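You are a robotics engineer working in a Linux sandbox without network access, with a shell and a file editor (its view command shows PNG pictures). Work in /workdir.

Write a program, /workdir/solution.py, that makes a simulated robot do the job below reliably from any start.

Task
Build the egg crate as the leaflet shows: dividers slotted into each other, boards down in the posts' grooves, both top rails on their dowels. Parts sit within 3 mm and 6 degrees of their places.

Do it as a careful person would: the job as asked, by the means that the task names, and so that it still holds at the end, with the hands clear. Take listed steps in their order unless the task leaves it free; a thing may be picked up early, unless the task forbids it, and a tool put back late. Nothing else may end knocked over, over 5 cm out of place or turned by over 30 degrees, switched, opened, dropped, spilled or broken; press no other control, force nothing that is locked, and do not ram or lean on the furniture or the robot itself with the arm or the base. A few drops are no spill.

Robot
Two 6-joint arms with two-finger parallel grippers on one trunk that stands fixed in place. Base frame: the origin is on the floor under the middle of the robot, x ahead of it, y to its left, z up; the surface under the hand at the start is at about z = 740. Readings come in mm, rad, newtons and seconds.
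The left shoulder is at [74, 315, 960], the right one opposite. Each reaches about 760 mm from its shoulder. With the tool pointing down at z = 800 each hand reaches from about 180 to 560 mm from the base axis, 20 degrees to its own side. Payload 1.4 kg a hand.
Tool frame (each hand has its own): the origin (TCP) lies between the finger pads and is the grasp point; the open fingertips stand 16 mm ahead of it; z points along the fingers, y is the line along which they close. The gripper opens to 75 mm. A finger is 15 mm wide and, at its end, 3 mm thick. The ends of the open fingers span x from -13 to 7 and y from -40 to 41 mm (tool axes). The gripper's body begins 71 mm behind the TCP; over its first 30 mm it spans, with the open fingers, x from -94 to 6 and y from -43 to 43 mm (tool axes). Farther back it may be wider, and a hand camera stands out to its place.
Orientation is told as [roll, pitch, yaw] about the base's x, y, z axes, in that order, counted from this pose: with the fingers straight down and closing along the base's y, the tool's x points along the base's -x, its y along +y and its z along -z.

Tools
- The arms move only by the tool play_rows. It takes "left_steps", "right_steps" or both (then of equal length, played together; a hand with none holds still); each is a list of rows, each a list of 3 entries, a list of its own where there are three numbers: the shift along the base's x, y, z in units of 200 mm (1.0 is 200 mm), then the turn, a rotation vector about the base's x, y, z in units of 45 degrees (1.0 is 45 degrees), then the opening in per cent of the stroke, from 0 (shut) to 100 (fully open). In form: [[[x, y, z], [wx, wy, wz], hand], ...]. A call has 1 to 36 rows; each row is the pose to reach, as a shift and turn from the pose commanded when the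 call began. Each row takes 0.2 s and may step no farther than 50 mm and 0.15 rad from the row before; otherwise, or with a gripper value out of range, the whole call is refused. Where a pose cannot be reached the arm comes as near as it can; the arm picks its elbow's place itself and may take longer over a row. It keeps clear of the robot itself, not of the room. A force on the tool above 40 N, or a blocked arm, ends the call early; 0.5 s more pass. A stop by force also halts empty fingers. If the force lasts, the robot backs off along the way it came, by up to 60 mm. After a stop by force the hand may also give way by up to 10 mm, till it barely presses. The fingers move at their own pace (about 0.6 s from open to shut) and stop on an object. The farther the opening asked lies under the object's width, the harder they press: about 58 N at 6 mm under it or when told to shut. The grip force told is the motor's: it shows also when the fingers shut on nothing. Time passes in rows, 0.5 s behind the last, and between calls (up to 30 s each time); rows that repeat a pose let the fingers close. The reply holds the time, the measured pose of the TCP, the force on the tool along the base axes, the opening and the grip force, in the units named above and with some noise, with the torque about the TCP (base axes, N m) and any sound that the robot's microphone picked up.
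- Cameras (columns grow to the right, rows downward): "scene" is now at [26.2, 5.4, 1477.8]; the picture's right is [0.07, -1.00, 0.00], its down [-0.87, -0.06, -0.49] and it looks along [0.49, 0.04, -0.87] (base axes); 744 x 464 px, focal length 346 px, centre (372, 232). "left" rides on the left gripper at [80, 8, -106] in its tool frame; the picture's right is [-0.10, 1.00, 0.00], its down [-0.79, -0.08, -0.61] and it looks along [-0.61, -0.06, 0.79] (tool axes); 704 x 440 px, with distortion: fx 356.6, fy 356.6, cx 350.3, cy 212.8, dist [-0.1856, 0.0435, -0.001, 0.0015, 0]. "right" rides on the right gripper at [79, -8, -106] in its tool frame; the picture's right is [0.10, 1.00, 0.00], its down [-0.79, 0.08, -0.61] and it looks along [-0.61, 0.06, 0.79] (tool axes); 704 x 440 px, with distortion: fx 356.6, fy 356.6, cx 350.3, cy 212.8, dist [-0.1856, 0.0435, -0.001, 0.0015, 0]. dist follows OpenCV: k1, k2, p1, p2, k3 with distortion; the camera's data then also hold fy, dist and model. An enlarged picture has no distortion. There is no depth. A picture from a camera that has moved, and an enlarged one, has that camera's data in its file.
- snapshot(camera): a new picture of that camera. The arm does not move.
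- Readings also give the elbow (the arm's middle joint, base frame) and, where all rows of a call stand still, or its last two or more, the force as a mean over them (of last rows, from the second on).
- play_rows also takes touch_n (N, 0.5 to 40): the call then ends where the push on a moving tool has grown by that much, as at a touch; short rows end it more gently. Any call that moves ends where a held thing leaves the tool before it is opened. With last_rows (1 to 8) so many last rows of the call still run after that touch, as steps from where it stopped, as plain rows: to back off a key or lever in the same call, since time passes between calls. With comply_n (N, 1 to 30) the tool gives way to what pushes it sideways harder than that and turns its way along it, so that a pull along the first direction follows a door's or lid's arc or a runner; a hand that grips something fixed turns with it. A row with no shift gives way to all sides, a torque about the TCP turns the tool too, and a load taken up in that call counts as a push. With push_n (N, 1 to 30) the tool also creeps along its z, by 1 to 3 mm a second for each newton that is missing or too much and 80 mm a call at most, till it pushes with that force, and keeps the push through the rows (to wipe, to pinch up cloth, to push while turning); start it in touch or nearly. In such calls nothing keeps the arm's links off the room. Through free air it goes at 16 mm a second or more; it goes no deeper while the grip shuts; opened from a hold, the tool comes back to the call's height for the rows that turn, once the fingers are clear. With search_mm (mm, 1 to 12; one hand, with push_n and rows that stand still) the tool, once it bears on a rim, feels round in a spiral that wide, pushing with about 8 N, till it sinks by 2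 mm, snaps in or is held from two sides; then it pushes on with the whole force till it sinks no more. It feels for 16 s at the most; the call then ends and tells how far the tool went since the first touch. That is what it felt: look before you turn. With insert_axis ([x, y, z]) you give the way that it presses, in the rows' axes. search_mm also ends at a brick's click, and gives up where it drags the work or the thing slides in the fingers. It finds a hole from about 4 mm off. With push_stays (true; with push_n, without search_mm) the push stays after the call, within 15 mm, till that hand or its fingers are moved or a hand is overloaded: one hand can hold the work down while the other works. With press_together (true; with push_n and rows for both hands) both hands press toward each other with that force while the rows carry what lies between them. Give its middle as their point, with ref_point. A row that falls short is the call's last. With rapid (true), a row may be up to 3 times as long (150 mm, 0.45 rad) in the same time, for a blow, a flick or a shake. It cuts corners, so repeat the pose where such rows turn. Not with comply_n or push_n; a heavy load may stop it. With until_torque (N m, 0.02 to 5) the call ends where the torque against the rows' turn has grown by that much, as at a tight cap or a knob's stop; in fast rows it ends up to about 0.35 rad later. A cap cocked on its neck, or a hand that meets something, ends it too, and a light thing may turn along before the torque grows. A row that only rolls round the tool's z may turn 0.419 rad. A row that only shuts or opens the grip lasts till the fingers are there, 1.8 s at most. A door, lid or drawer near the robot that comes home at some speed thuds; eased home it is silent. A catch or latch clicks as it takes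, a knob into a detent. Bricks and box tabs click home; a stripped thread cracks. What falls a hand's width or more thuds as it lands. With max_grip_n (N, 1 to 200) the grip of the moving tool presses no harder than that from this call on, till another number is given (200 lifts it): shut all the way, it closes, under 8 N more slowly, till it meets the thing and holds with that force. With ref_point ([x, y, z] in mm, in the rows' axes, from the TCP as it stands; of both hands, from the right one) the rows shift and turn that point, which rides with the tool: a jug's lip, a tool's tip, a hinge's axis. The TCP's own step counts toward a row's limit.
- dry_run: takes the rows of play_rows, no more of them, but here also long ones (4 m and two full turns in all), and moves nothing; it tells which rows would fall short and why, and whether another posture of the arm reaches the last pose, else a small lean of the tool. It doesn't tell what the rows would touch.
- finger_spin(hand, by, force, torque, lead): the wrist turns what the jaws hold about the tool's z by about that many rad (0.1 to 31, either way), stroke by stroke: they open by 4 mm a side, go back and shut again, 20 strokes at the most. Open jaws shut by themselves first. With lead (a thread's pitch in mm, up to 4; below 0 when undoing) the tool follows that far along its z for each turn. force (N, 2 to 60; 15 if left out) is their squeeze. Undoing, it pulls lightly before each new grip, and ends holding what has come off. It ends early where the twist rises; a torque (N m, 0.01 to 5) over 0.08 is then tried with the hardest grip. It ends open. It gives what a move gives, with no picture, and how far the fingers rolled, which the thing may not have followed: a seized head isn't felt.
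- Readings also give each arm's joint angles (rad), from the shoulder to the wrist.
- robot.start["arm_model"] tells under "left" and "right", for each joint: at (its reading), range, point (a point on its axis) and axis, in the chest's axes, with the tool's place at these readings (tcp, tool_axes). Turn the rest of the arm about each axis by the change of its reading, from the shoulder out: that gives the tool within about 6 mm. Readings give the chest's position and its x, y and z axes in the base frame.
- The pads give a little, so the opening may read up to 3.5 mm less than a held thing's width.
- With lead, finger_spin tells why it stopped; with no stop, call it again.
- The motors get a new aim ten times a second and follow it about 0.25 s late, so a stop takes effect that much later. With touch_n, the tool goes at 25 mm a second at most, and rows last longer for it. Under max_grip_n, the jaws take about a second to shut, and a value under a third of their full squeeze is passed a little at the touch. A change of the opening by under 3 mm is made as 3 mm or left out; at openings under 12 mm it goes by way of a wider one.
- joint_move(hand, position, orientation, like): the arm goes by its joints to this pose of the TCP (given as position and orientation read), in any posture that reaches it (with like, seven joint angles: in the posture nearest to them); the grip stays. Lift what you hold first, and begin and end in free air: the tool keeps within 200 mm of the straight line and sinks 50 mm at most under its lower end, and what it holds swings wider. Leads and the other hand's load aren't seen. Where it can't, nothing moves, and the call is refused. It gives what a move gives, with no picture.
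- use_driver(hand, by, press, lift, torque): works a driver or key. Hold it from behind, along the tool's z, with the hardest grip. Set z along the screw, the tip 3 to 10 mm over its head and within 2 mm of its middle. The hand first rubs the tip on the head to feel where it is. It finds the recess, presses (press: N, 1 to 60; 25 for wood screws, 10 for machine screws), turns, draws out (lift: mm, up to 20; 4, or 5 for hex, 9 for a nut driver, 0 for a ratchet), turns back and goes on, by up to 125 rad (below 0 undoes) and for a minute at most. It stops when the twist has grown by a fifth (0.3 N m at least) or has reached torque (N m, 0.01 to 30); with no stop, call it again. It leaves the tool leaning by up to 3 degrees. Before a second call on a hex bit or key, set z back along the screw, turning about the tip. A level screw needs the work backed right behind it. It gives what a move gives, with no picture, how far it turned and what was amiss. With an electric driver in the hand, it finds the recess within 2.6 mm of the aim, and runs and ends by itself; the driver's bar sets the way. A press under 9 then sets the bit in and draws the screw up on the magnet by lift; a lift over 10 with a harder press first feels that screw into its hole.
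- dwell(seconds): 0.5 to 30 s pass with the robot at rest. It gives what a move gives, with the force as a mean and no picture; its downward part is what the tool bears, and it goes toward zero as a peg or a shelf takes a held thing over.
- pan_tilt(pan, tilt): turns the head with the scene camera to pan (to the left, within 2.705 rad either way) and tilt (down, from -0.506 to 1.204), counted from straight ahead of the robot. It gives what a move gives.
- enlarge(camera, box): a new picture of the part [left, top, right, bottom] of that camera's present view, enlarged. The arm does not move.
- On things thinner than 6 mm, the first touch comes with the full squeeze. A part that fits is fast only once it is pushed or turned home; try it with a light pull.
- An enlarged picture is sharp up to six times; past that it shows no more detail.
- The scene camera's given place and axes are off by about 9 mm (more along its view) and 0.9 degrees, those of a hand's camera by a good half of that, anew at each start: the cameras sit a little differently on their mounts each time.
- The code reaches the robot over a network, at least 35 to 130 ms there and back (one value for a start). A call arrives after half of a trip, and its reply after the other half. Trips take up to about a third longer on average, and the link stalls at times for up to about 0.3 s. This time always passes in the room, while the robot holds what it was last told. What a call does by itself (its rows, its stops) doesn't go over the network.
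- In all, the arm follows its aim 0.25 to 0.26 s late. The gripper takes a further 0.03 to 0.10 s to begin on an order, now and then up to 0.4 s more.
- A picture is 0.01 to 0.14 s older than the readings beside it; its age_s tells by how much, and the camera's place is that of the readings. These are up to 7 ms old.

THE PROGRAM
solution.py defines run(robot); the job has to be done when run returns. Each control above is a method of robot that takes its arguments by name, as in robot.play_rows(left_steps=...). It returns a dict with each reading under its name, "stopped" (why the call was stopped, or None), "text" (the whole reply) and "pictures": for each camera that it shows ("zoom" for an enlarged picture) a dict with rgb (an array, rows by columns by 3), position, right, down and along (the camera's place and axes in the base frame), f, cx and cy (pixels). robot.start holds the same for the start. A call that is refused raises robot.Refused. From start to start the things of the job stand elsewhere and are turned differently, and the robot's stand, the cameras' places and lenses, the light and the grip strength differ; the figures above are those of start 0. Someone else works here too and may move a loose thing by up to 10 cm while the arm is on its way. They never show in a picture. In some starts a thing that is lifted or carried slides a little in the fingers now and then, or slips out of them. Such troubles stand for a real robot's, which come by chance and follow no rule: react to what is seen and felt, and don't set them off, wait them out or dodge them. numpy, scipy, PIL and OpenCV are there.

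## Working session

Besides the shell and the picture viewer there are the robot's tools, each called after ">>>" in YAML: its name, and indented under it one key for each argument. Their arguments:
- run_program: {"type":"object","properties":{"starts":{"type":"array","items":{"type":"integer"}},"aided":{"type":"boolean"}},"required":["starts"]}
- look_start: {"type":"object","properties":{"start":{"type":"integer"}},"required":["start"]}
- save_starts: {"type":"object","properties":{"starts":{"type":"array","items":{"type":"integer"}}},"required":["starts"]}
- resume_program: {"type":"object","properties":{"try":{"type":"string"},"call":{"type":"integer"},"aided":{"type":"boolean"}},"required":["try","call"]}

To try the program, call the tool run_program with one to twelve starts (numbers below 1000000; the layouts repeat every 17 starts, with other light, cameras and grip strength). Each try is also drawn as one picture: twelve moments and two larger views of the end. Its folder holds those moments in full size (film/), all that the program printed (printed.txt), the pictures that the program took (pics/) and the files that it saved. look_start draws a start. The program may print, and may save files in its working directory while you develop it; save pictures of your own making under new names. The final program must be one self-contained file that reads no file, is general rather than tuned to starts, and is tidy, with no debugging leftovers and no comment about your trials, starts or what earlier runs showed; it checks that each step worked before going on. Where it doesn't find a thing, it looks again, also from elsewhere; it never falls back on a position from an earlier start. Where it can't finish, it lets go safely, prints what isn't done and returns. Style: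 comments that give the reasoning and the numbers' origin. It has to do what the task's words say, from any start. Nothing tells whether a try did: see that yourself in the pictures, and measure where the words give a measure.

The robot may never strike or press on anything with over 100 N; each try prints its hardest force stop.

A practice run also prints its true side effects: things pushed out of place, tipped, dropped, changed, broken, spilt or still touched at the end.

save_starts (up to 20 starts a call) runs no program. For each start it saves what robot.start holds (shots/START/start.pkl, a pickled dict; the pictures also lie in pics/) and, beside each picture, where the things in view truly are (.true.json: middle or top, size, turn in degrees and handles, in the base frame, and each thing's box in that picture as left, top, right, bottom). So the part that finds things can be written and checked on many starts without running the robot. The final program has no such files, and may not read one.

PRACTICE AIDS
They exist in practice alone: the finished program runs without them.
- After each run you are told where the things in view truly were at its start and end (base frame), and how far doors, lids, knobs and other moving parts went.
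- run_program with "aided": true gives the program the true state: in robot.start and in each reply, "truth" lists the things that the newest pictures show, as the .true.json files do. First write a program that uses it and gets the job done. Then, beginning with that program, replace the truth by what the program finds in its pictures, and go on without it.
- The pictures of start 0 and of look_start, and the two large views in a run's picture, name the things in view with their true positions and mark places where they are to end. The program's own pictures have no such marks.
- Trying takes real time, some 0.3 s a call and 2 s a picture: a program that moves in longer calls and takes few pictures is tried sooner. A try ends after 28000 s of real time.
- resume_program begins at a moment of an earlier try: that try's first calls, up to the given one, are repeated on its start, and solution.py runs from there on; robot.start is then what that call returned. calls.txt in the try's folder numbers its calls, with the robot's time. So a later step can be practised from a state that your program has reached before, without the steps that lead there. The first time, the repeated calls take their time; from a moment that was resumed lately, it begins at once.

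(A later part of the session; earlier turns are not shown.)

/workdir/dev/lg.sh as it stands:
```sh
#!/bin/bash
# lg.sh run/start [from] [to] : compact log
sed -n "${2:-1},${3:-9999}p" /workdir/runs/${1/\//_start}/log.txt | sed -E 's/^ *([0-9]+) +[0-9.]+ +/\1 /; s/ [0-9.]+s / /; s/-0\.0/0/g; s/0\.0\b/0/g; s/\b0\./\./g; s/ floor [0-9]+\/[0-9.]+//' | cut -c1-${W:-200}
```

```bash
cd /workdir; for s in 42 43 44 46 47 48 49 50; do echo "== $s"; grep -E "INDUCED|RAISED|found|lose|STOPPED|hand_over|set_aside|clear_away| NO |turned" runs/026_start$s/log.txt | sed -E 's/^ *([0-9]+) +[0-9.]+ +/\1 /' | cut -c1-130 | uniq -f1 -c | sed 's/^ *1 //' | head -24; done
```

```text
== 42
25 clear_away top rail 
      2 60 look RAISED Changed the floor is not where it was
353 INDUCED DROP cross divider [468.3 -245.2 853.1]
356 insert RAISED Halt a part has slipped out of the fingers
357 lose cross divider
374 turned cross divider [0.0 0.0 50.0 0.0 180.0 0.0]
374 seat cross divider NO not entered
374 found cross divider [649.6 -112.7 788.6] up [-4.7 5.9 -6.5] on None
      3 388 look RAISED Changed the cross divider is not where it was
401 lose cross divider
411 seat cross divider NO not entered
411 found cross divider [662.6 -102.7 775.1] up [-2.4 7.0 -6.8] on None
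437 look RAISED Changed the cross divider is not where it was
450 lose cross divider
470 seat cross divider NO not entered
470 found cross divider [658.4 -113.3 789.9] up [5.6 5.4 -6.3] on None
      3 483 look RAISED Changed the cross divider is not where it was
496 lose cross divider
501 turned cross divider [0.0 0.0 50.0 180.0 0.0 0.0]
506 turned cross divider [0.0 -0.0 50.0 180.0 0.0 0.0]
511 turned cross divider [-0.0 0.0 50.0 180.0 0.0 0.0]
513 park RAISED Halt the right arm met something on its way
534 look RAISED Changed things have moved
535 park RAISED Halt the right arm met something on its way
== 43
      2 25 clear_away top rail 
442 INDUCED DROP cross divider [351.0 -235.8 811.5]
445 insert RAISED Halt a part has slipped out of the fingers
446 lose cross divider
463 seat cross divider NO not entered
463 found cross divider [350.3 -235.2 784.7] up [-1.7 3.2 9.3] on long stand
808 INDUCED DROP side board [392.9 246.3 882.8]
811 insert RAISED Halt a part has slipped out of the fingers
812 lose side board
825 seat side board NO not entered
825 found side board [401.2 248.3 774.0] up [0.0 0.0 10.0] on None
1390 seat end board NO [-0.1 -5.1 0.0 0.8 -0.2 0.6]
1390 advance RAISED Halt no end board is in reach
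1407 seat end board NO [-0.1 -4.4 -0.3 0.5 -0.7 -0.4]
1407 advance RAISED Halt no end board is in reach
1424 seat end board NO [-0.1 -4.8 0.1 0.5 -0.0 0.2]
1424 advance RAISED Halt no end board is in reach
1441 seat end board NO [-0.0 -4.7 0.1 0.4 -0.1 0.0]
1441 advance RAISED Halt no end board is in reach
1458 seat end board NO [-0.0 -4.3 -0.2 0.4 -0.7 -0.6]
1458 advance RAISED Halt no end board is in reach
1475 seat end board NO [-0.0 -4.8 0.3 0.4 0.1 0.1]
1475 advance RAISED Halt no end board is in reach
1492 seat end board NO [-0.0 -4.7 0.1 0.4 -0.2 -0.1]
== 44
25 clear_away top rail 
39 look RAISED Changed the top rail is not where it was
49 lose top rail
51 seat top rail NO not entered
51 found top rail [371.8 -123.3 747.0] up [0.0 0.0 10.0] on None
51 clear_away top rail 
203 INDUCED DROP long divider [408.6 11.2 856.5]
206 insert RAISED Halt a part has slipped out of the fingers
207 lose long divider
224 seat long divider NO not entered
224 found long divider [629.0 -59.4 802.6] up [5.7 8.2 0.6] on None
233 seat long divider NO [-0.2 -4.2 -0.0 6.6 -0.0 -0.1]
267 look RAISED Changed the long divider is not where it was
281 lose long divider
287 turned long divider [0.0 0.0 50.0 180.0 0.0 0.0]
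302 seat long divider NO not entered
302 found long divider [959.2 -329.6 789.0] up [-2.2 1.3 -9.7] on None
314 seat long divider NO [-0.1 -4.0 1.7 4.9 0.1 -0.1]
337 grip RAISED Halt the fingers did not get round the long divider
362 advance RAISED Halt no long divider is in reach
374 look RAISED Changed the long divider is not where it was
374 lose long divider
383 seat long divider NO not entered
383 found long divider [971.0 -322.0 791.7] up [-2.7 1.3 -9.5] on None
== 46
863 INDUCED DROP side board [448.1 351.5 811.6]
866 insert RAISED Halt a part has slipped out of the fingers
867 lose side board
881 seat side board NO not entered
881 found side board [486.8 395.6 743.0] up [0.0 10.0 0.0] on None
912 turned side board [-0.0 -0.0 68.0 180.0 0.0 0.0]
912 hand_over side board
1027 seat side board NO [-0.8 -1.5 -3.4 -1.8 0.1 0.6]
1061 seat side board NO [-4.7 -0.5 -1.9 -0.5 -1.6 0.7]
1177 INDUCED DROP end board [443.0 -29.1 863.1]
1180 insert RAISED Halt a part has slipped out of the fingers
1181 lose end board
1198 turned end board [0.0 0.0 68.0 180.0 0.0 0.0]
1198 seat end board NO not entered
1198 found end board [530.9 -28.3 763.2] up [-0.9 -9.2 3.7] on None
1207 seat post NO [-3.6 -4.5 -6.0 -0.3 1.4 -12.7]
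1212 look RAISED Changed the post is not where it was
1218 lose post
      2 1229 turned post [0.0 0.0 70.0 0.0 180.0 0.0]
1234 turned post [0.0 -0.0 70.0 127.3 -127.3 -0.0]
1234 seat post NO not entered
1234 found post [793.5 -125.2 776.6] up [-6.9 -1.7 7.0] on None
1243 advance RAISED Halt no post is in reach
1255 clear_away end board 
== 47
25 clear_away top rail 
43 INDUCED DROP top rail [410.5 -373.4 837.8]
46 put_down RAISED Halt a part has slipped out of the fingers
47 lose top rail
59 seat top rail NO not entered
59 found top rail [410.3 -374.0 747.0] up [0.0 0.0 10.0] on None
400 INDUCED DROP cross divider [439.4 2.2 840.8]
404 insert RAISED Halt induced drop did not fall
425 seat long divider NO not entered
425 seat cross divider NO [-0.0 4.9 0.3 -0.3 -0.1 11.6]
425 seat cross divider NO [0.0 4.8 0.2 -0.6 -0.1 11.6]
425 set_aside right
828 insert RAISED Halt the long divider does not go in
837 lose cross divider
      2 840 look RAISED Changed the cross divider is not where it was
841 lose cross divider
846 turned cross divider [0.0 -0.0 50.0 180.0 0.0 0.0]
849 turned cross divider [0.0 0.0 50.0 0.0 180.0 0.0]
      2 865 find_fallen RAISED Halt the cross divider could not be found
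915 find_fallen RAISED Halt the left arm has no free way
941 turned cross divider [0.0 -0.0 50.0 180.0 0.0 0.0]
941 seat cross divider NO not entered
941 found cross divider [749.3 41.2 772.5] up [4.0 -9.2 -0.2] on None
      8 948 find_fallen RAISED Halt the left arm has no free way
== 48
452 INDUCED DROP post [594.4 355.3 878.6]
455 insert RAISED Halt a part has slipped out of the fingers
      2 456 lose post
472 turned post [0.0 0.0 0.0 0.0 0.0 -90.0]
472 seat post NO not entered
472 found post [583.7 332.0 793.4] up [-0.6 -2.1 9.8] on post block
478 turned post [0.0 0.0 0.0 0.0 0.0 -90.0]
478 seat post NO not entered
478 found post [599.3 361.0 802.2] up [0.1 -4.7 8.8] on post block
505 turned post [0.0 0.0 0.0 -0.0 -0.0 -90.0]
546 turned post [0.0 0.0 0.0 -0.0 -0.0 90.0]
546 seat post NO not entered
610 look RAISED Changed the post is not where it was
619 lose post
626 turned post [0.0 0.0 0.0 0.0 0.0 -90.0]
626 seat post NO not entered
626 found post [657.3 343.9 752.0] up [0.0 10.0 0.0] on None
     12 635 advance RAISED Halt no post is in reach
== 49
1113 seat end board NO [3.0 0.4 0.4 0.4 -0.6 -0.1]
1155 seat end board NO [4.2 0.5 0.9 0.2 -1.3 -0.5]
1199 seat end board NO [5.0 0.0 0.8 0.2 -1.5 -0.2]
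1242 seat end board NO [5.9 -0.1 1.3 -0.1 -2.1 -0.1]
1283 seat end board NO [7.0 -0.4 1.2 0.2 -1.4 -0.3]
1425 seat end board NO [2.4 -0.3 0.9 0.2 -1.2 -0.1]
1470 seat end board NO [3.9 -0.4 0.9 0.3 -1.3 -0.1]
1586 seat end board NO [1.5 -0.5 1.0 0.1 -1.6 -0.2]
1627 seat end board NO [3.3 0.1 1.1 0.2 -1.4 -0.5]
1669 seat end board NO [2.7 -0.1 1.3 0.0 -1.5 -0.6]
1715 seat end board NO [3.8 -0.2 0.8 0.3 -1.4 -0.3]
1904 seat end board NO [3.0 0.0 1.1 0.0 -1.7 -0.2]
      2 2018 look RAISED Changed the top rail is not where it was
2040 grip RAISED Halt the right arm met something on its way
== 50
678 INDUCED DROP side board [397.8 339.3 869.6]
681 insert RAISED Halt a part has slipped out of the fingers
682 lose side board
699 seat side board NO not entered
699 found side board [406.6 355.9 794.1] up [0.6 -2.6 9.6] on short stand
723 grip RAISED Changed the side board is not where it was
732 lose side board
746 seat side board NO not entered
746 found side board [411.4 360.8 780.1] up [0.0 -3.5 9.4] on short stand
768 grip RAISED Changed the side board is not where it was
777 lose side board
786 seat side board NO not entered
786 found side board [410.5 361.2 785.6] up [0.0 -3.8 9.2] on short stand
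808 grip RAISED Changed the side board is not where it was
818 lose side board
827 seat side board NO not entered
827 found side board [397.6 361.1 785.4] up [0.4 -2.9 9.6] on short stand
855 grip RAISED Changed the side board is not where it was
865 lose side board
874 seat side board NO not entered
874 found side board [386.4 365.8 784.5] up [0.6 -3.3 9.4] on short stand
912 grip RAISED Changed the side board is not where it was
920 lose side board
934 seat side board NO not entered
```

```bash
cd /workdir && for f in runs/0{1,2}*/log.txt; do if grep -q "slipped" $f && ! grep -q INDUCED $f; then echo "== $f"; grep -B7 -m1 "slipped" $f | sed -E 's/^ *([0-9]+) +[0-9.]+ +/\1 /' | cut -c1-220 | grep -v settle; fi; done; cat src/45_arm.py
```

```text
== runs/022_start23/log.txt
left_orientation: [-0.005, -0.201, -0.277]
left_ft_force: [-0.4, -1.2, -2.7]
left_wrist_torque: [0.05, -0.05, -0.02]
left_gripper_width: 0.0
left_finger_force: 44.4
left_joint angles: [-0.527, 0.817, 0.0, 0.998, 1.19, 1.422, -0.794]
left_elbow: [244
1483 insert RAISED Halt a part has slipped out of the fingers
== runs/024_start45/log.txt
1306 gripped 22.9 w24 d10 cost 0.5 q [-26.1 56.4 -15.7 21.1 -14.6 30.1]
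1310 seek moved top rail [0.4 -0.1 1.1 0.1 -0.9 -0.1]
1310 look#241 0.3s 104/0.89 49/0.59 top r 104/0.89[-1.3 0.0 1.7 0.1 -0.2 -0.5]
1310 watch left
1310 insert top rail [105.0 0.0]
1311 STOPPED play_rows right joints allow a turn about the tool's z of: [1.571, -2.618] stopped in row 6 (right hand): the held thing left the tool; the commanded pose is now the measured one
1311 insert RAISED Halt a part has slipped out of the fingers
# ----------------------------------------------------------------------------
# Driving a soft arm with friction, whose readings are off by degrees
# ----------------------------------------------------------------------------
ROW = 0.2
# Measured on the arms: how far a joint trails its command in steady motion; the shortest pulse that
# moves it at all, forth and back, with what each N m of load adds to that; the share of the rest
# of a pulse that it then follows, and how much that scatters.
TRAIL = np.array([0.42, 1.5, 0.9, 1.35, 1.15, 0.7]) * DEG
BREAKAWAY = np.array([[0.7, 0.28, 0.85, 1.34, 1.26, 0.91], [0.7, 0.1, 1.4, 1.46, 1.26, 0.91]]) * DEG
LOAD_FRICTION, LOAD_HELP = np.array([[0, 0.19, 0, 0.14, 0, 0], [0, 0.05, 0, 0.22, 0, 0]]) * DEG
FOLLOWS = np.array([0.85, 1.0, 0.77, 0.78, 0.74, 0.73])
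SCATTER = np.array([0.07, 0.11, 0.16, 0.16, 0.13, 0.1]) * DEG
STIFFNESS = np.array([80, 80, 80, 10, 10, 10]) * 1000.0  # N mm per rad, from the give under known loads
PLAY = np.array([0.05, 0, 0, 0, 0.035, 0.05]) * DEG  # gravity takes up the play of the three pitch joints
# The readings' errors are estimated from pictures as the work goes on: joint offsets, sag per N m,
# the place of the shoulder and that of the fingers on the flange. This is their covariance at first.
FIRST_DOUBT = np.diag(np.r_[np.full(6, 1.8 * DEG), np.array([0.01, 0.1, 0.15, 0.4, 0.3, 0.3]) * DEG,
                            spread((12, 12, 7), 0.5), spread(2, 0.6)] ** 2)
SUBSETS = (np.arange(1, 64)[:, None] >> np.arange(6)) & 1 > 0


class Halt(Exception):
    """Something that the step in hand cannot go on from."""


def gravity_torques(frames):
    """The weight's torque on each joint in N m, with rough masses: it only scales the fitted sag."""
    at = [T[..., :3, 3] for T in frames]
    hand = at[6] - 40 * frames[6][..., :3, 0] - 85 * frames[6][..., :3, 2]
    loads = [(1, (at[1] + at[2]) / 2, 0.0137), (2, (at[2] + at[3]) / 2, 0.0098), (3, (at[3] + at[4]) / 2, 0.0044),
             (4, at[4], 0.0039), (5, hand, 0.0069)]
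    return np.stack([sum((np.cross(c - at[j], -EZ * weight) * frames[j][..., :3, AXES[j]]).sum(-1)
                         for link, c, weight in loads if link >= j) for j in range(6)], -1)


class Arm:
    def __init__(self, robot, name):
        self.robot, self.name = robot, name
        self.side = 1 if name == "left" else -1
        x, y, _ = robot.start["arm_model"][name]["point"][0]
        self.shoulder = pose((x, y, round(robot.start["chest position"][2])))
        self.errors = np.zeros(24)
        self.errors[9] = 0.4 * DEG
        self.doubt = FIRST_DOUBT.copy()
        self.stickiness = np.zeros((2, 6))  # what this arm needs beyond BREAKAWAY
        self.hand, self.held, self.grip = Frame(np.eye(4)), None, 100.0
        self.q = self.aim = self.partner = None
        self.slack, self.mishaps = np.zeros(6), []
        self.read(robot.start)
        self.aim, self.in_step = self.q, False
        given = inv(chain(self.shoulder, self.q)[-1]) @ given_pose(robot.start["pictures"][name])
        self.camera = Frame(given, parent=self.hand)

    # -- where the hand truly is
    def bias(self, q, errors):
        return errors[:6] + errors[6:12] * gravity_torques(chain(self.shoulder, q)) + self.slack

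    def links(self, q, errors=None):
        """The true poses of the links and the tool at the readings q."""
        errors = self.errors if errors is None else errors
        frames = chain(nudge(self.shoulder, errors[12:18]), q + self.bias(q, errors))
        return frames[:6] + [nudge(frames[6], errors[18:])]

    def true_angles(self, tools):
        return joints_for(nudge(self.shoulder, self.errors[12:18]), tools @ inv(nudge(np.eye(4), self.errors[18:])))

    def solve(self, tools):
        """The readings at which the tool truly has these poses."""
        q = self.true_angles(tools)
        return q - self.bias(q - self.errors[:6], self.errors)

    def error_slopes(self):
        here = self.links(self.q)[-1]
        return np.array([twist_between(here, self.links(self.q, self.errors + 1e-4 * e)[-1])
                         for e in np.eye(24)]).T * 1e4

    def hand_doubt(self):
        H = self.error_slopes()
        return H @ self.doubt @ H.T

    def learn(self, covariance):
        """Takes over the hand's pose as fitted to pictures, and its covariance (a Kalman step)."""
        H = self.error_slopes()
        prior = H @ self.doubt @ H.T
        gain = self.doubt @ H.T @ np.linalg.inv(prior)
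        keep = np.eye(24) - gain @ H
        self.doubt = keep @ self.doubt @ keep.T + gain @ covariance @ gain.T
        for _ in range(2):
            self.errors = self.errors + gain @ twist_between(self.links(self.q)[-1], self.hand.local)
        self.hand.local = self.links(self.q)[-1]

    def read(self, reply):
        R = Rotation.from_euler("xyz", reply[self.name + "_orientation"]).as_matrix() @ DOWN
        before, self.q = self.q, joints_for(self.shoulder, pose(reply[self.name + "_position"], R))
        self.width = reply[self.name + "_gripper_width"]
        if before is not None:
            moved = self.q - before
            self.slack = np.clip(self.slack - moved, -PLAY, PLAY)
            # What the model leaves out, about 0.1 degrees a joint, changes as the arm moves; the play at once.
            self.doubt[:6, :6] += np.diag((0.1 * DEG) ** 2 * min(1, 0.001 + np.abs(moved).max() / 0.2)
                                          + (0.03 * DEG) ** 2 * (np.abs(moved) > 0.1 * DEG))
        self.hand.local = self.links(self.q)[-1]

    def has_lost(self):
        """The thinnest part reads 3 mm between the pads."""
        return self.held is not None and self.width < 1.2

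    # -- commands
    def play(self, aims, **options):
        """Commands one row for each set of joint angles. Tells whether all rows ran."""
        limit = np.array([47, 0.14]) * (3 if options.get("rapid") else 1)  # a little under what a row may step
        rows = []
        for aim in np.clip(aims, LOW - [0, 0, 6 * DEG, 0, 0, 0], HIGH):
            last = rows[-1] if rows else self.aim
            for parts in range(1, 100):
                between = np.linspace(last, aim, parts + 1)
                tools = chain(self.shoulder, between)[-1]
                steps = np.array([twist_between(A, B) for A, B in zip(tools, tools[1:])])
                if (np.linalg.norm(steps.reshape(-1, 2, 3), axis=2) < limit).all():
                    break
            rows += list(between[1:])
        for i in range(0, len(rows), 36):
            origin, *tools = chain(self.shoulder, np.array([self.aim] + rows[i:i + 36]))[-1]
            steps = [[((T[:3, 3] - origin[:3, 3]) / 200).tolist(),
                      (rotvec(T[:3, :3] @ origin[:3, :3].T) / (45 * DEG)).tolist(), self.grip] for T in tools]
            reply = self.robot.play_rows(**{self.name + "_steps": steps}, **options)
            self.read(reply)
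            self.partner.read(reply)
            self.aim = rows[i:i + 36][-1]
            stopped = reply["stopped"] or ("it would meet the robot" if "robot's body" in reply["text"] else "")
            if stopped:
                print(f"The {self.name} arm stopped: {stopped}")
                self.aim, self.in_step = self.q, False
            if "left the tool" in stopped or self.has_lost() or self.partner.has_lost():
                raise Halt("a part has slipped out of the fingers")
            if stopped:
                return False
        return True

    def synchronise(self):
        """Rows count from the commanded pose, which no reading tells; a joint move sets it anew."""
        T = chain(self.shoulder, self.q)[-1]
        try:
            reply = self.robot.joint_move(hand=self.name, position=T[:3, 3].tolist(),
                                          orientation=Rotation.from_matrix(T[:3, :3] @ DOWN).as_euler("xyz").tolist())
        except self.robot.Refused:
            return
        self.aim, self.in_step = self.q, True
        self.read(reply)

    def open_to(self, opening):
        self.grip = float(np.clip(100 * opening / STROKE, 0, 100))
        return self.play([self.q] * 3)

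    def follow(self, path, speed=200.0, push=np.zeros(6)):
        """Runs through joint angles at about speed mm/s, each command ahead by what friction holds back."""
        path = np.vstack([self.q, path])
        tools = chain(self.shoulder, path)[-1]
        legs = np.maximum(np.linalg.norm(np.diff(tools[:, :3, 3], axis=0), axis=1),
                          np.abs(np.diff(path, axis=0)).max(1) * 330)
        way = np.r_[0, np.cumsum(legs + 1e-6)]
        count = int(way[-1] / (speed * ROW)) + 3
        pace = np.minimum(np.minimum(np.arange(count), np.arange(count)[::-1]) + 0.7, 2.5)
        marks = np.r_[0, np.cumsum(pace)] / pace.sum() * way[-1]
        q = np.stack([np.interp(marks, way, joint) for joint in path.T], 1)
        # A joint that has next to no way to go is better left sticking.
        left = np.array([q[min(i + 3, count)] - q[max(i - 3, 0)] for i in range(1, count + 1)])
        lead = TRAIL * np.sign(np.diff(q, axis=0)) * (np.abs(left) > 0.15 * DEG)
        return self.play(np.vstack([q[1:] + lead, q[-1] + lead[-1], q[-1]]) + push)

    def line(self, start, goal, count=8):
        """Joint angles along the straight way between two true tool poses."""
        turn = rotvec(goal[:3, :3] @ start[:3, :3].T)
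        return self.solve(np.array([pose(start[:3, 3] + s * (goal[:3, 3] - start[:3, 3]), rot(s * turn) @ start[:3, :3])
                                    for s in np.arange(1, count + 1) / count]))

    def glide(self, goal, speed=60.0, **options):
        return self.follow(self.line(self.hand.world, goal), speed, **options)

    def pressing(self, force, point):
        """The lead of the joints' commands that makes a point of the hand exert a force."""
        return force @ point_slopes(self.links(self.q), point)[0] / STIFFNESS

    def pulse(self, change):
        """Moves joints by little: a short command past their friction, then back to where they should be."""
        way = (change < 0).astype(int), np.arange(6)
        load = gravity_torques(chain(self.shoulder, self.q))
        breakaway = (BREAKAWAY + self.stickiness)[way] + LOAD_FRICTION * np.abs(load) - LOAD_HELP * load * np.sign(change)
        size = breakaway + np.abs(change) / FOLLOWS
        before = self.q
        done = self.play([before + np.sign(change) * size] * 2 + [before + change], rapid=True)
        short = (np.abs(change) - (self.q - before) * np.sign(change)) * (change != 0)
        stuck = (change != 0) & (np.abs(self.q - before) < 0.08 * DEG)
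        self.stickiness[way] += np.clip(0.35 * short / FOLLOWS, -0.2 * DEG, 0.2 * DEG) + 0.05 * DEG * stuck
        self.stickiness = np.clip(self.stickiness, -0.6 * DEG, 0.8 * DEG)
        return done

    def settle(self, goal, measure, pulses=12):
        """Pulses the tool towards goal till measure @ (its twist from there) is within 1 in every row."""
        caution, last, best = 1.0, np.inf, np.inf
        for attempt in range(pulses + 1):
            miss = measure @ twist_between(goal, self.hand.world)
            worst = np.abs(miss).max()
            best = min(best, worst)
            # A miss that has grown and stays is a sign of contact, which more pulses only make worse.
            if worst < 1 or attempt == pulses or min(worst, last) > best + 3 and attempt:
                return worst
            caution, last = caution * 0.4 if 0.8 < worst / last < 1.25 else 1.0, worst
            frames = self.links(self.q)
            axes = np.array([T[:3, axis] for T, axis in zip(frames, AXES)]).T
            slopes = measure @ np.vstack([goal[:3, :3].T @ point_slopes(frames, frames[6][:3, 3])[0],
                                          goal[:3, :3].T @ axes])
            # Every joint that moves adds its own scatter, so as few are moved as will do, more if it stalls.
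            options = []
            for used in SUBSETS:
                A = slopes[:, used]
                reach = (A * A).sum(0)
                change = np.zeros(6)
                change[used] = -np.linalg.solve(A.T @ A + np.diag(0.04 * reach + 1.0), A.T @ miss)
                scatter = (reach * (SCATTER[used] ** 2 + (0.2 * change[used]) ** 2)).sum()
                options.append((((miss + slopes @ change) ** 2).sum() + caution * scatter, change))
            if not self.pulse(min(options, key=lambda option: option[0])[1]):
                return np.inf
```

```bash
cd /workdir && python3 dev/ev.py 026/49 960 1210 | cut -c1-1800; cat dev/st.py
```

```text
== 026/49
 |I #180[3.2 -1.0 98.7 -.5 -1.6 -.2] #181[-1.7 .9 85.4 .3 .7 -.1] v #182[-.2 -.3 79.8 -.4 0 -.1] <12p 1.98> #183[-4.4 .5 78.1 -1.2 2.3 .3] <12p 1.35> #184[-4.6 -1.0 77.5 -1.3 3.0 .3] <12p 1.24> #185[-2.4 1.0 76.7 -1.2 2.3 -.1] <12p 1.05> #186[-3.0 2.0 76.9 -.8 2.9 -.3] #187[-4.0 .3 77.1 -.8 2.8 .1] v #188[-1.9 -1.6 68.1 -1.6 1.7 .1] <12p 1.49> #189[-1.4 -.1 71.1 -1.0 2.8 -.2] <7p 0.98> #190[.3 .4 70.7 -.8 2.8 .1] v #191[2.9 -1.5 62.3 -1.7 1.6 .1] #192[2.6 -.1 1.3 -.3 -1.3 -.1] #193[3.0 -.1 1.3 -.3 -1.5 -.1] #194[3.1 0 1.1 -.3 -1.6 -.1] |L #195[3.0 .4 .4 .4 -1.0 -.1] #196[3.0 .4 .4 .4 -.6 -.1]
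  !1113 seat end board NO [3.0 0.4 0.4 0.4 -0.6 -0.1]
1113 pick end board: 5.0 w6 d20 cost 0.0 #200[2.5 .6 3.1 .2 -.1 -.6] |I #201[4.0 .6 .9 .2 -1.5 -.5] #202[4.1 .6 .9 .2 -1.6 -.6] #203[4.1 .5 1.0 .1 -1.5 -.6] #204[4.2 .5 1.0 .1 -1.6 -.5] |L #205[4.1 .4 1.3 .1 -1.6 -.5] #206[4.2 .5 .9 .2 -1.3 -.5]
  !1155 seat end board NO [4.2 0.5 0.9 0.2 -1.3 -0.5]
1155 pick end board: 5.0 w6 d20 cost 0.0 #210[4.8 -.2 3.8 -.4 -1.7 -.3] |I #211[5.5 -.2 2.4 -.4 -2.3 -.3] #212[4.8 -.1 1.9 0 -1.4 -.1] #213[5.0 -.1 1.6 0 -1.6 -.1] #214[5.2 -.1 1.5 -.1 -1.9 -.2] |L #215[5.3 -.3 1.8 -.1 -2.0 -.1] #216[5.0 0 .8 .2 -1.5 -.2]
  !1199 seat end board NO [5.0 0.0 0.8 0.2 -1.5 -0.2]
1199 pick end board:
import sys,cv2,numpy as np
# st.py run scale n1 n2 ... : stack look overlays
d=sys.argv[1]; s=float(sys.argv[2]); ims=[]
import glob
d=glob.glob('/workdir/runs/'+d.replace('/','_start'))[0]
for n in sys.argv[3:]:
    im=cv2.resize(cv2.imread(d+'/look%03d.jpg'%int(n)),None,fx=s,fy=s,interpolation=cv2.INTER_AREA); cv2.putText(im,n,(3,18),0,.6,(0,255,255),2); ims.append(im)
W=max(i.shape[1] for i in ims)
cv2.imwrite('/workdir/dev/a.png',np.vstack([cv2.copyMakeBorder(i,0,0,0,W-i.shape[1],0) for i in ims]))
```

```bash
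cd /workdir && python3 dev/st.py 026/49 0.8 191 196 216; W=260 dev/lg.sh 026/49 | grep -E "look#(19[0-6]|21[56])|seek" | awk '$1>1080 && $1<1200'
```

```text
1082 look#191 999/.88 252/.87 1023/.83 hand[.1 -.2 -.1 0 0 0] end b 154/.88[0 0 -.2 0 0 0][0 0 0] AT[2.9 -1.5 62.3 -1.7 1.6 .1]
1095 look#192 909/.83 178/.90 1044/.85 hand[.4 -.4 0 0 0 .1] end b 103/.92[.9 .1 -2.7 0 -.8 0][0 0 0] AT[2.6 -.1 1.3 -.3 -1.3 -.1]
1099 look#193 908/.84 182/.91 1059/.84 hand[0 0 .1 0 0 0] end b 99/.94[.3 0 -.2 0 -.2 0][0 .1 0] AT[3.0 -.1 1.3 -.3 -1.5 -.1]
1103 look#194 899/.83 182/.92 1058/.85 hand[-.1 .1 0 0 0 0] end b 98/.96[.2 0 -.1 0 -.1 0][-.1 .1 0] AT[3.1 0 1.1 -.3 -1.6 -.1]
1109 look#195 1035/.83 182/.88 1032/.85 hand[0 .1 0 0 0 0] end b 165/.84[-.1 .4 -.8 .7 .6 0][0 0 0] AT[3.0 .4 .4 .4 -1.0 -.1]
1113 look#196 1088/.82 248/.90 1138/.86 hand[0 .3 .1 0 0 0] end b 167/.96[.1 0 -.1 0 .4 0][0 0 0] AT[3.0 .4 .4 .4 -.6 -.1]
1195 look#215 987/.88 138/.86 863/.86 hand[0 0 0 0 0 0] end b 197/.92[0 -.1 .2 0 -.1 0][0 0 0] AT[5.3 -.3 1.8 -.1 -2.0 -.1]
1199 look#216 1095/.86 151/.88 1077/.86 hand[-.1 -.3 .2 0 0 0] end b 174/.94[-.3 .3 -.9 .3 .5 -.1][0 0 0] AT[5.0 0 .8 .2 -1.5 -.2]
```

View /workdir/dev/a.png

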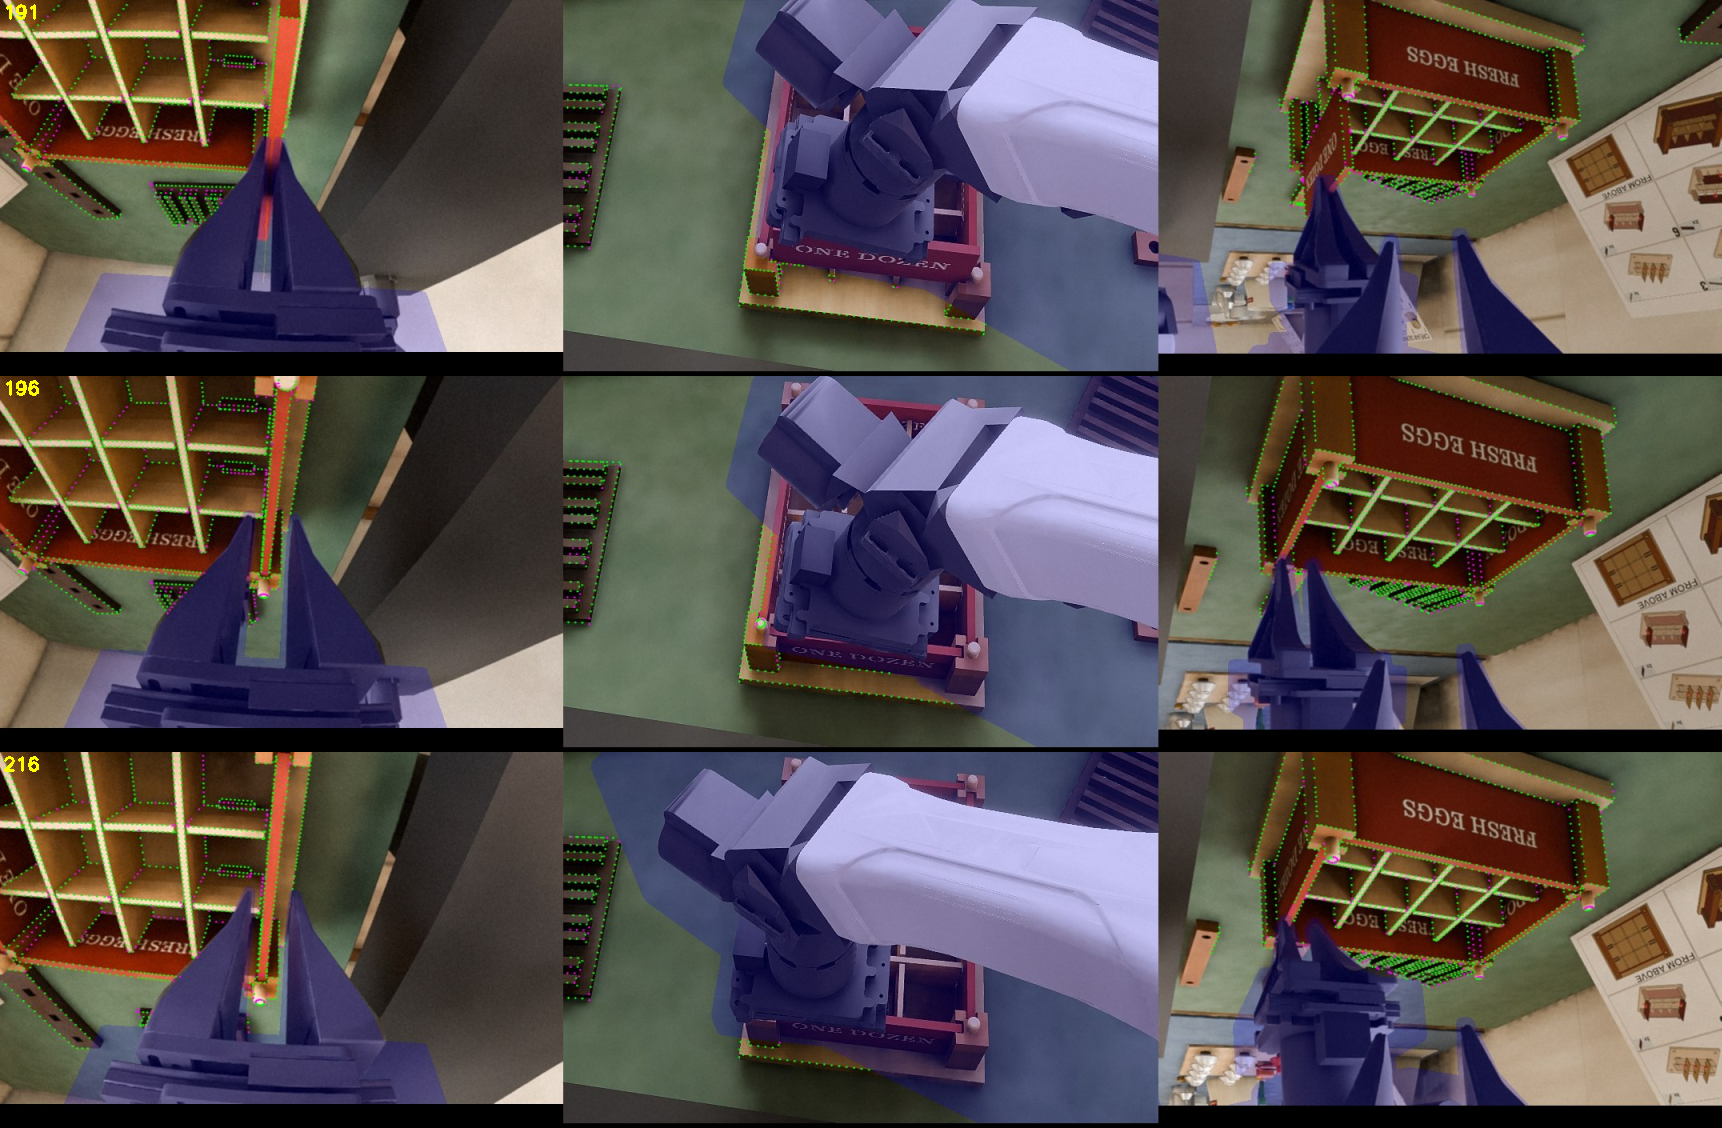

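```bash
cd /workdir && W=260 dev/lg.sh 026/43 | awk '$1>1330 && $1<1395' | grep -v settle | cut -c1-200 | tail -42
```

```text
1343 look#255 825/.89 1509/.83 969/.84 hand[-.3 0 -.7 -.2 -.1 -.1] top r 289/.97[-.2 -.1 .2 -.2 0 0][-.3 -.2 0] AT[-3.0 -1.4 30.9 .1 .4 .1]
1344 lowered [11.6 9.2] -> [-1.5 -1.0 .3 .2 .1 .1]
1349 look#256 772/.89 1444/.81 981/.82 hand[.1 -1.3 -.1 .1 0 .1] top r 288/.93[.1 0 -.1 -.1 -.1 0][0 0 0] AT[.8 -1.0 17.7 .2 -.7 -.4]
1360 look#257 773/.89 1462/.81 978/.83 hand[-.1 1.1 .3 -.1 0 -.1] top r 319/.96[.1 0 0 -.1 .1 0][-.1 0 0] AT[1.0 1.4 16.2 1.0 -.7 .1]
1364 seek moved long stand [0 -.4 0 0 0 -.1]
1364 look#258 779/.89 1471/.82 967/.84 hand[-.2 .2 -.2 0 0 0] top r 310/.95[-.1 0 0 -.1 0 0][0 0 0] AT[.7 0 16.1 .5 -.6 -.1]
1365 swing [7.5] [0 9.5 -.1 -.3 .9 .2]
1365 lowered [.4 -.4] -> [-.8 .1 0 .7 .3 -.1]
1368 seek moved long stand [0 -.3 0 0 0 0]
1368 look#259 792/.89 1417/.82 941/.83 hand[.2 0 .1 0 0 0] top r 312/.96[-.1 0 .1 0 -.1 0][0 0 0] AT[-1.2 .4 8.3 .7 .2 0]
1369 lowered [8.6 8.1] -> [0 -.4 .3 .5 -.1 -.1]
1373 look#260 791/.88 1364/.81 931/.84 hand[-.5 -.2 0 .1 0 0] top r 301/.90[.1 0 0 0 0 0][0 .1 0] AT[-.5 -.4 0 .4 0 -.1]
1374 let_go right
1379 look#261 793/.88 1371/.80 926/.83 hand[0 0 0 0 0 0] top r 333/.87[.4 0 -.3 -1.1 .1 0][0 0 0] AT[-.1 -.4 -.2 -.7 0 -.1]
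1383 look#262 932/.88 1456/.81 940/.84 hand[.3 .2 .3 -.1 .1 -.1] top r 368/.89[0 0 .1 -.1 0 0][-.1 0 0] AT[-.1 -.4 -.1 -.8 0 -.1]
1383 seat top rail OK [-.1 -.4 -.1 -.8 0 -.1]
1383 inspect
1383 watch left
1383 watch right
1387 look#263 655/.84 1995/.88 hand[-.5 0 -.4 0 -.2 0][.1 0 0] @[380.4 39.1 -44.1] z1010.8
1390 seek moved end board [-.1 -4.2 -.8 .8 -.3 .8]
1390 look#264 1774/.83 871/.84 884/.90[-.4 0 0] @[380.2 39.3 -44.2] z1007.3
1390 seat long divider OK [.1 -.2 .5 -.9 0 0]
1390 seat long divider OK [-.1 -.1 .4 -.9 0 0]
1390 seat cross divider OK [-.2 0 .4 0 0 .3]
1390 seat cross divider OK [.2 -.7 .2 -.2 .1 -.3]
1390 seat cross divider OK [-.2 .1 .2 -.1 0 -.2]
1390 seat post OK [0 .6 .5 -.2 -.4 -1.3]
1390 seat post OK [.3 -.4 .3 -.2 -.1 .4]
1390 seat post OK [.7 .6 -.1 .1 .1 .6]
1390 seat post OK [-.3 .1 0 -.1 .1 .1]
1390 seat side board OK [0 -.3 .4 -.7 0 .1]
1390 seat side board OK [-.1 -.4 .5 -.8 -.1 -.2]
1390 seat end board NO [-.1 -5.1 0 .8 -.2 .6]
1390 seat end board OK [0 -.8 .4 0 -.1 -.2]
1390 seat top rail OK [-.7 -1.0 .3 .1 .1 -.1]
1390 seat top rail OK [-.4 -.4 .1 -.6 .1 -.1]
1390 advance RAISED Halt no end board is in reach
1390 recover 
1391 park left
1392 park right
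1393 take_stock 
```

```bash
cd /workdir && W=420 dev/lg.sh 026/49 | awk '$1>2008 && $1<2075' | grep -v "settle\|seat" | cut -c1-330; echo; W=420 dev/lg.sh 026/42 | awk '$1>505 && $1<545' | grep -v "settle\|seat"| cut -c1-330; head -3 runs/026_start42/calls.txt; sed -n '509,516p' runs/026_start42/calls.txt | cut -c1-300
```

```text
2012 look#367 947/.85 158/.91 1015/.84 hand[0 -.2 -.1 0 0 .1] top r 229/.90[-.2 -.1 .2 .1 0 0][0 0 0] AT[-.3 -.1 -.2 .3 .1 -.1]
2012 watch left
2012 pick top rail
2012 grip right top rail 
2018 seek moved top rail [14.5 30.9 -.1 0 0 2.9]
2018 look#368 72/.14 top r 65/.06[0 0 0] @[188.8 -329.1 86.7] z788.3
2018 look RAISED Changed the top rail is not where it was
2018 recover 
2020 park left
2021 park right
2022 take_stock top rail
2024 look#369 1853/.89[0 -.2 0] @[341.5 -1.6 -179.5] z946.8
2025 look#370 833/.59 short 833/.59[.3 .1 -.1] @[317.9 299.0 -85.2] z946.8
2026 look#371 1408/.82 long  876/.75[.1 0 0] @[466.5 -240.3 -115.1] z946.8
2027 look#372 255/.94 post  198/.93[-.3 .2 -.1] @[547.5 255.5 -73.4] z946.8
2028 seek moved top rail [1.9 30.4 .1 0 0 2.1]
2028 look#373 top r 0/.00[0 0 0] @[188.8 -329.1 86.7] z946.8
2028 look RAISED Changed the top rail is not where it was
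2029 look#374 254/.87 top r 254/.87[-.3 -.2 .1] @[260.4 -343.1 86.2] z946.8
2029 inspect
2029 watch left
2032 look#375 706/.72 2141/.90 hand[.8 .3 -1.1 .1 -.1 .1][-.1 0 0] @[341.5 -1.6 -179.5] z1009.5
2032 watch right
2035 look#376 682/.75 2151/.90 hand[-.8 -1.5 -2.1 .3 -.2 -.4][0 0 0] @[341.5 -1.6 -179.5] z1009.5
2038 look#377 1958/.88 997/.84 1018/.87[.1 .1 0] @[341.4 -1.7 -179.4] z1009.2
2038 watch left
2038 pick top rail
2038 grip right top rail 
2040 TEXT right hand out of reach, approached as far as the arm can: row 10 (row 10: the arm would meet the robot's body; short by 4.0 mm and .07 rad) right joints allow a turn about the tool's z of: [0, -1.92]
2040 grip RAISED Halt the right arm met something on its way
2040 recover 
2042 park left
2043 park right
2044 take_stock 
2046 look#378 1863/.89[-.1 -.1 0] @[341.5 -1.6 -179.5] z946.0
2047 look#379 833/.61 short 833/.61[.2 0 -.1] @[317.9 299.1 -85.2] z946.0
2048 look#380 1407/.82 long  876/.75[.2 -.1 0] @[466.4 -240.3 -115.1] z946.0
2049 look#381 253/.95 post  198/.95[-.1 0 0] @[547.5 255.5 -73.4] z946.0
2050 look#382 254/.87 top r 254/.87[0 -.1 0] @[260.4 -343.1 86.2] z946.0
2050 inspect
2050 watch left
2053 look#383 705/.72 2147/.90 hand[.4 .6 -.9 -.1 -.1 -.1][-.1 0 0] @[341.5 -1.6 -179.5] z1008.2
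2053 watch right
2056 look#384 679/.77 2150/.90 hand[.9 -1.0 -1.0 -.1 0 .1][0 0 0] @[341.5 -1.6 -179.5] z1008.9
2059 look#385 1964/.89 994/.84 1016/.85[.1 0 0] @[341.4 -1.6 -179.4] z1008.4
2059 watch left
2059 pick top rail
2059 grip right top rail 
2064 look#386 392/.75 141/.91 hand[-.4 1.5 2.3 -.5 -.2 .2] top r 240/.95[-.1 -.1 .1] @[260.4 -343.2 86.2] z787.1
2068 look#387 383/.79 130/.92 hand[-.3 .5 0 -.2 0 -.1] top r 244/.95[0 0 0] @[260.4 -343.1 86.2] z776.3
2072 look#388 370/.74 115/.90 hand[.6 -.3 -.5 .1 .1 .1] top r 241/.93[0 0 0] @[260.4 -343.1 86.3] z762.2

506 look#129 376/.68 91/.87 hand[-.2 .2 .1 0 0 0]
506 locate#27 cross divider score 1.89 [660.9 -112.9 782.8] up [-4.3 6.3 6.4]
506 turned cross divider [0 0 50 180 0 0]
506 park right
507 locate#28 cross divider score 3.09 [968.4 -411.1 761.2] up [-.1 6.1 7.9]
508 locate#29 cross divider score 2.58 [955.6 -311.6 772.8] up [1.2 6.2 -7.8]
511 look#130 .1s
511 locate#30 cross divider score 3.09 [971.9 -313.2 759.4] up [-.1 6.2 7.9]
511 turned cross divider [0 0 50 180 0 0]
511 park right
513 TEXT right hand out of reach, approached as far as the arm can: row 1 (row 1: the arm would meet the robot's body; short by 9.0 mm and .035 rad) right joints allow a turn about the tool's z of: [0, 0] the right forearm leant on something, up to 10 N
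513 park RAISED Halt the right arm met something on its way
513 recover 
515 park left
515 park right
518 take_stock 
520 look#131 1206/.96[.1 -.3 0] @[366.1 1.5 -90.9] z948.9
521 look#132 989/.71 short 915/.69[.1 .2 .1] @[401.7 374.9 -90.6] z948.9
522 look#133 1212/.69 long  1021/.63[-.2 0 .1] @[500.9 -313.7 -89.8] z948.9
523 look#134 1054/.92 post  747/.91[-.1 .1 0] @[552.8 319.2 -78.0] z948.9
524 look#135 598/.81 top r 254/.98[-.2 -.1 0] @[347.0 -286.6 94.2] z948.9
525 look#136 749/.80 top r 254/.99[-.1 -.2 -.1] @[459.8 -477.5 -179.9] z948.9
525 find_fallen cross divider
525 park left
525 park right
529 locate#31 cross divider score 1.42 [962.8 -312.7 767.4] up [-1.1 -6.3 -7.6]
530 locate#32 cross divider score 2.59 [956.2 -311.7 772.3] up [-1.2 -6.2 -7.8]
534 seek moved floor [24.4 4.3 .2 0 0 .4]
534 seek moved short stand [-9.6 -4.1 0 0 0 .1]
534 look#137 269/.17
534 look RAISED Changed things have moved
534 locate#33 cross divider score 1.20 [962.5 -311.2 767.0] up [-1.1 -6.2 -7.8]
534 park right
535 TEXT right hand out of reach, approached as far as the arm can: row 34 (row 34: the arm would meet the robot's body; short by 7.0 mm and .017 rad) right joints allow a turn about the tool's z of: [0, -.175]
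535 park RAISED Halt the right arm met something on its way
535 recover 
537 park left
537 park right
539 take_stock 
541 look#138 1206/.95[.1 0 0] @[366.1 1.5 -90.9] z949.1
542 look#139 989/.70 short 915/.68[.1 0 0] @[401.7 374.9 -90.6] z949.1
543 look#140 1214/.70 long  1021/.65[.5 .5 -.1] @[500.9 -313.8 -89.8] z949.1
544 look#141 1054/.92 post  747/.91[-.1 .1 0] @[552.8 319.2 -78.0] z949.1
1 0.9 s joint_move
2 4.3 s play_rows
3 5.1 s joint_move
509 898.4 s play_rows
510 904.9 s play_rows
511 905.0 s snapshot
512 927.1 s play_rows
513 927.9 s play_rows
514 929.5 s dwell
515 937.5 s play_rows
516 940.1 s play_rows
```

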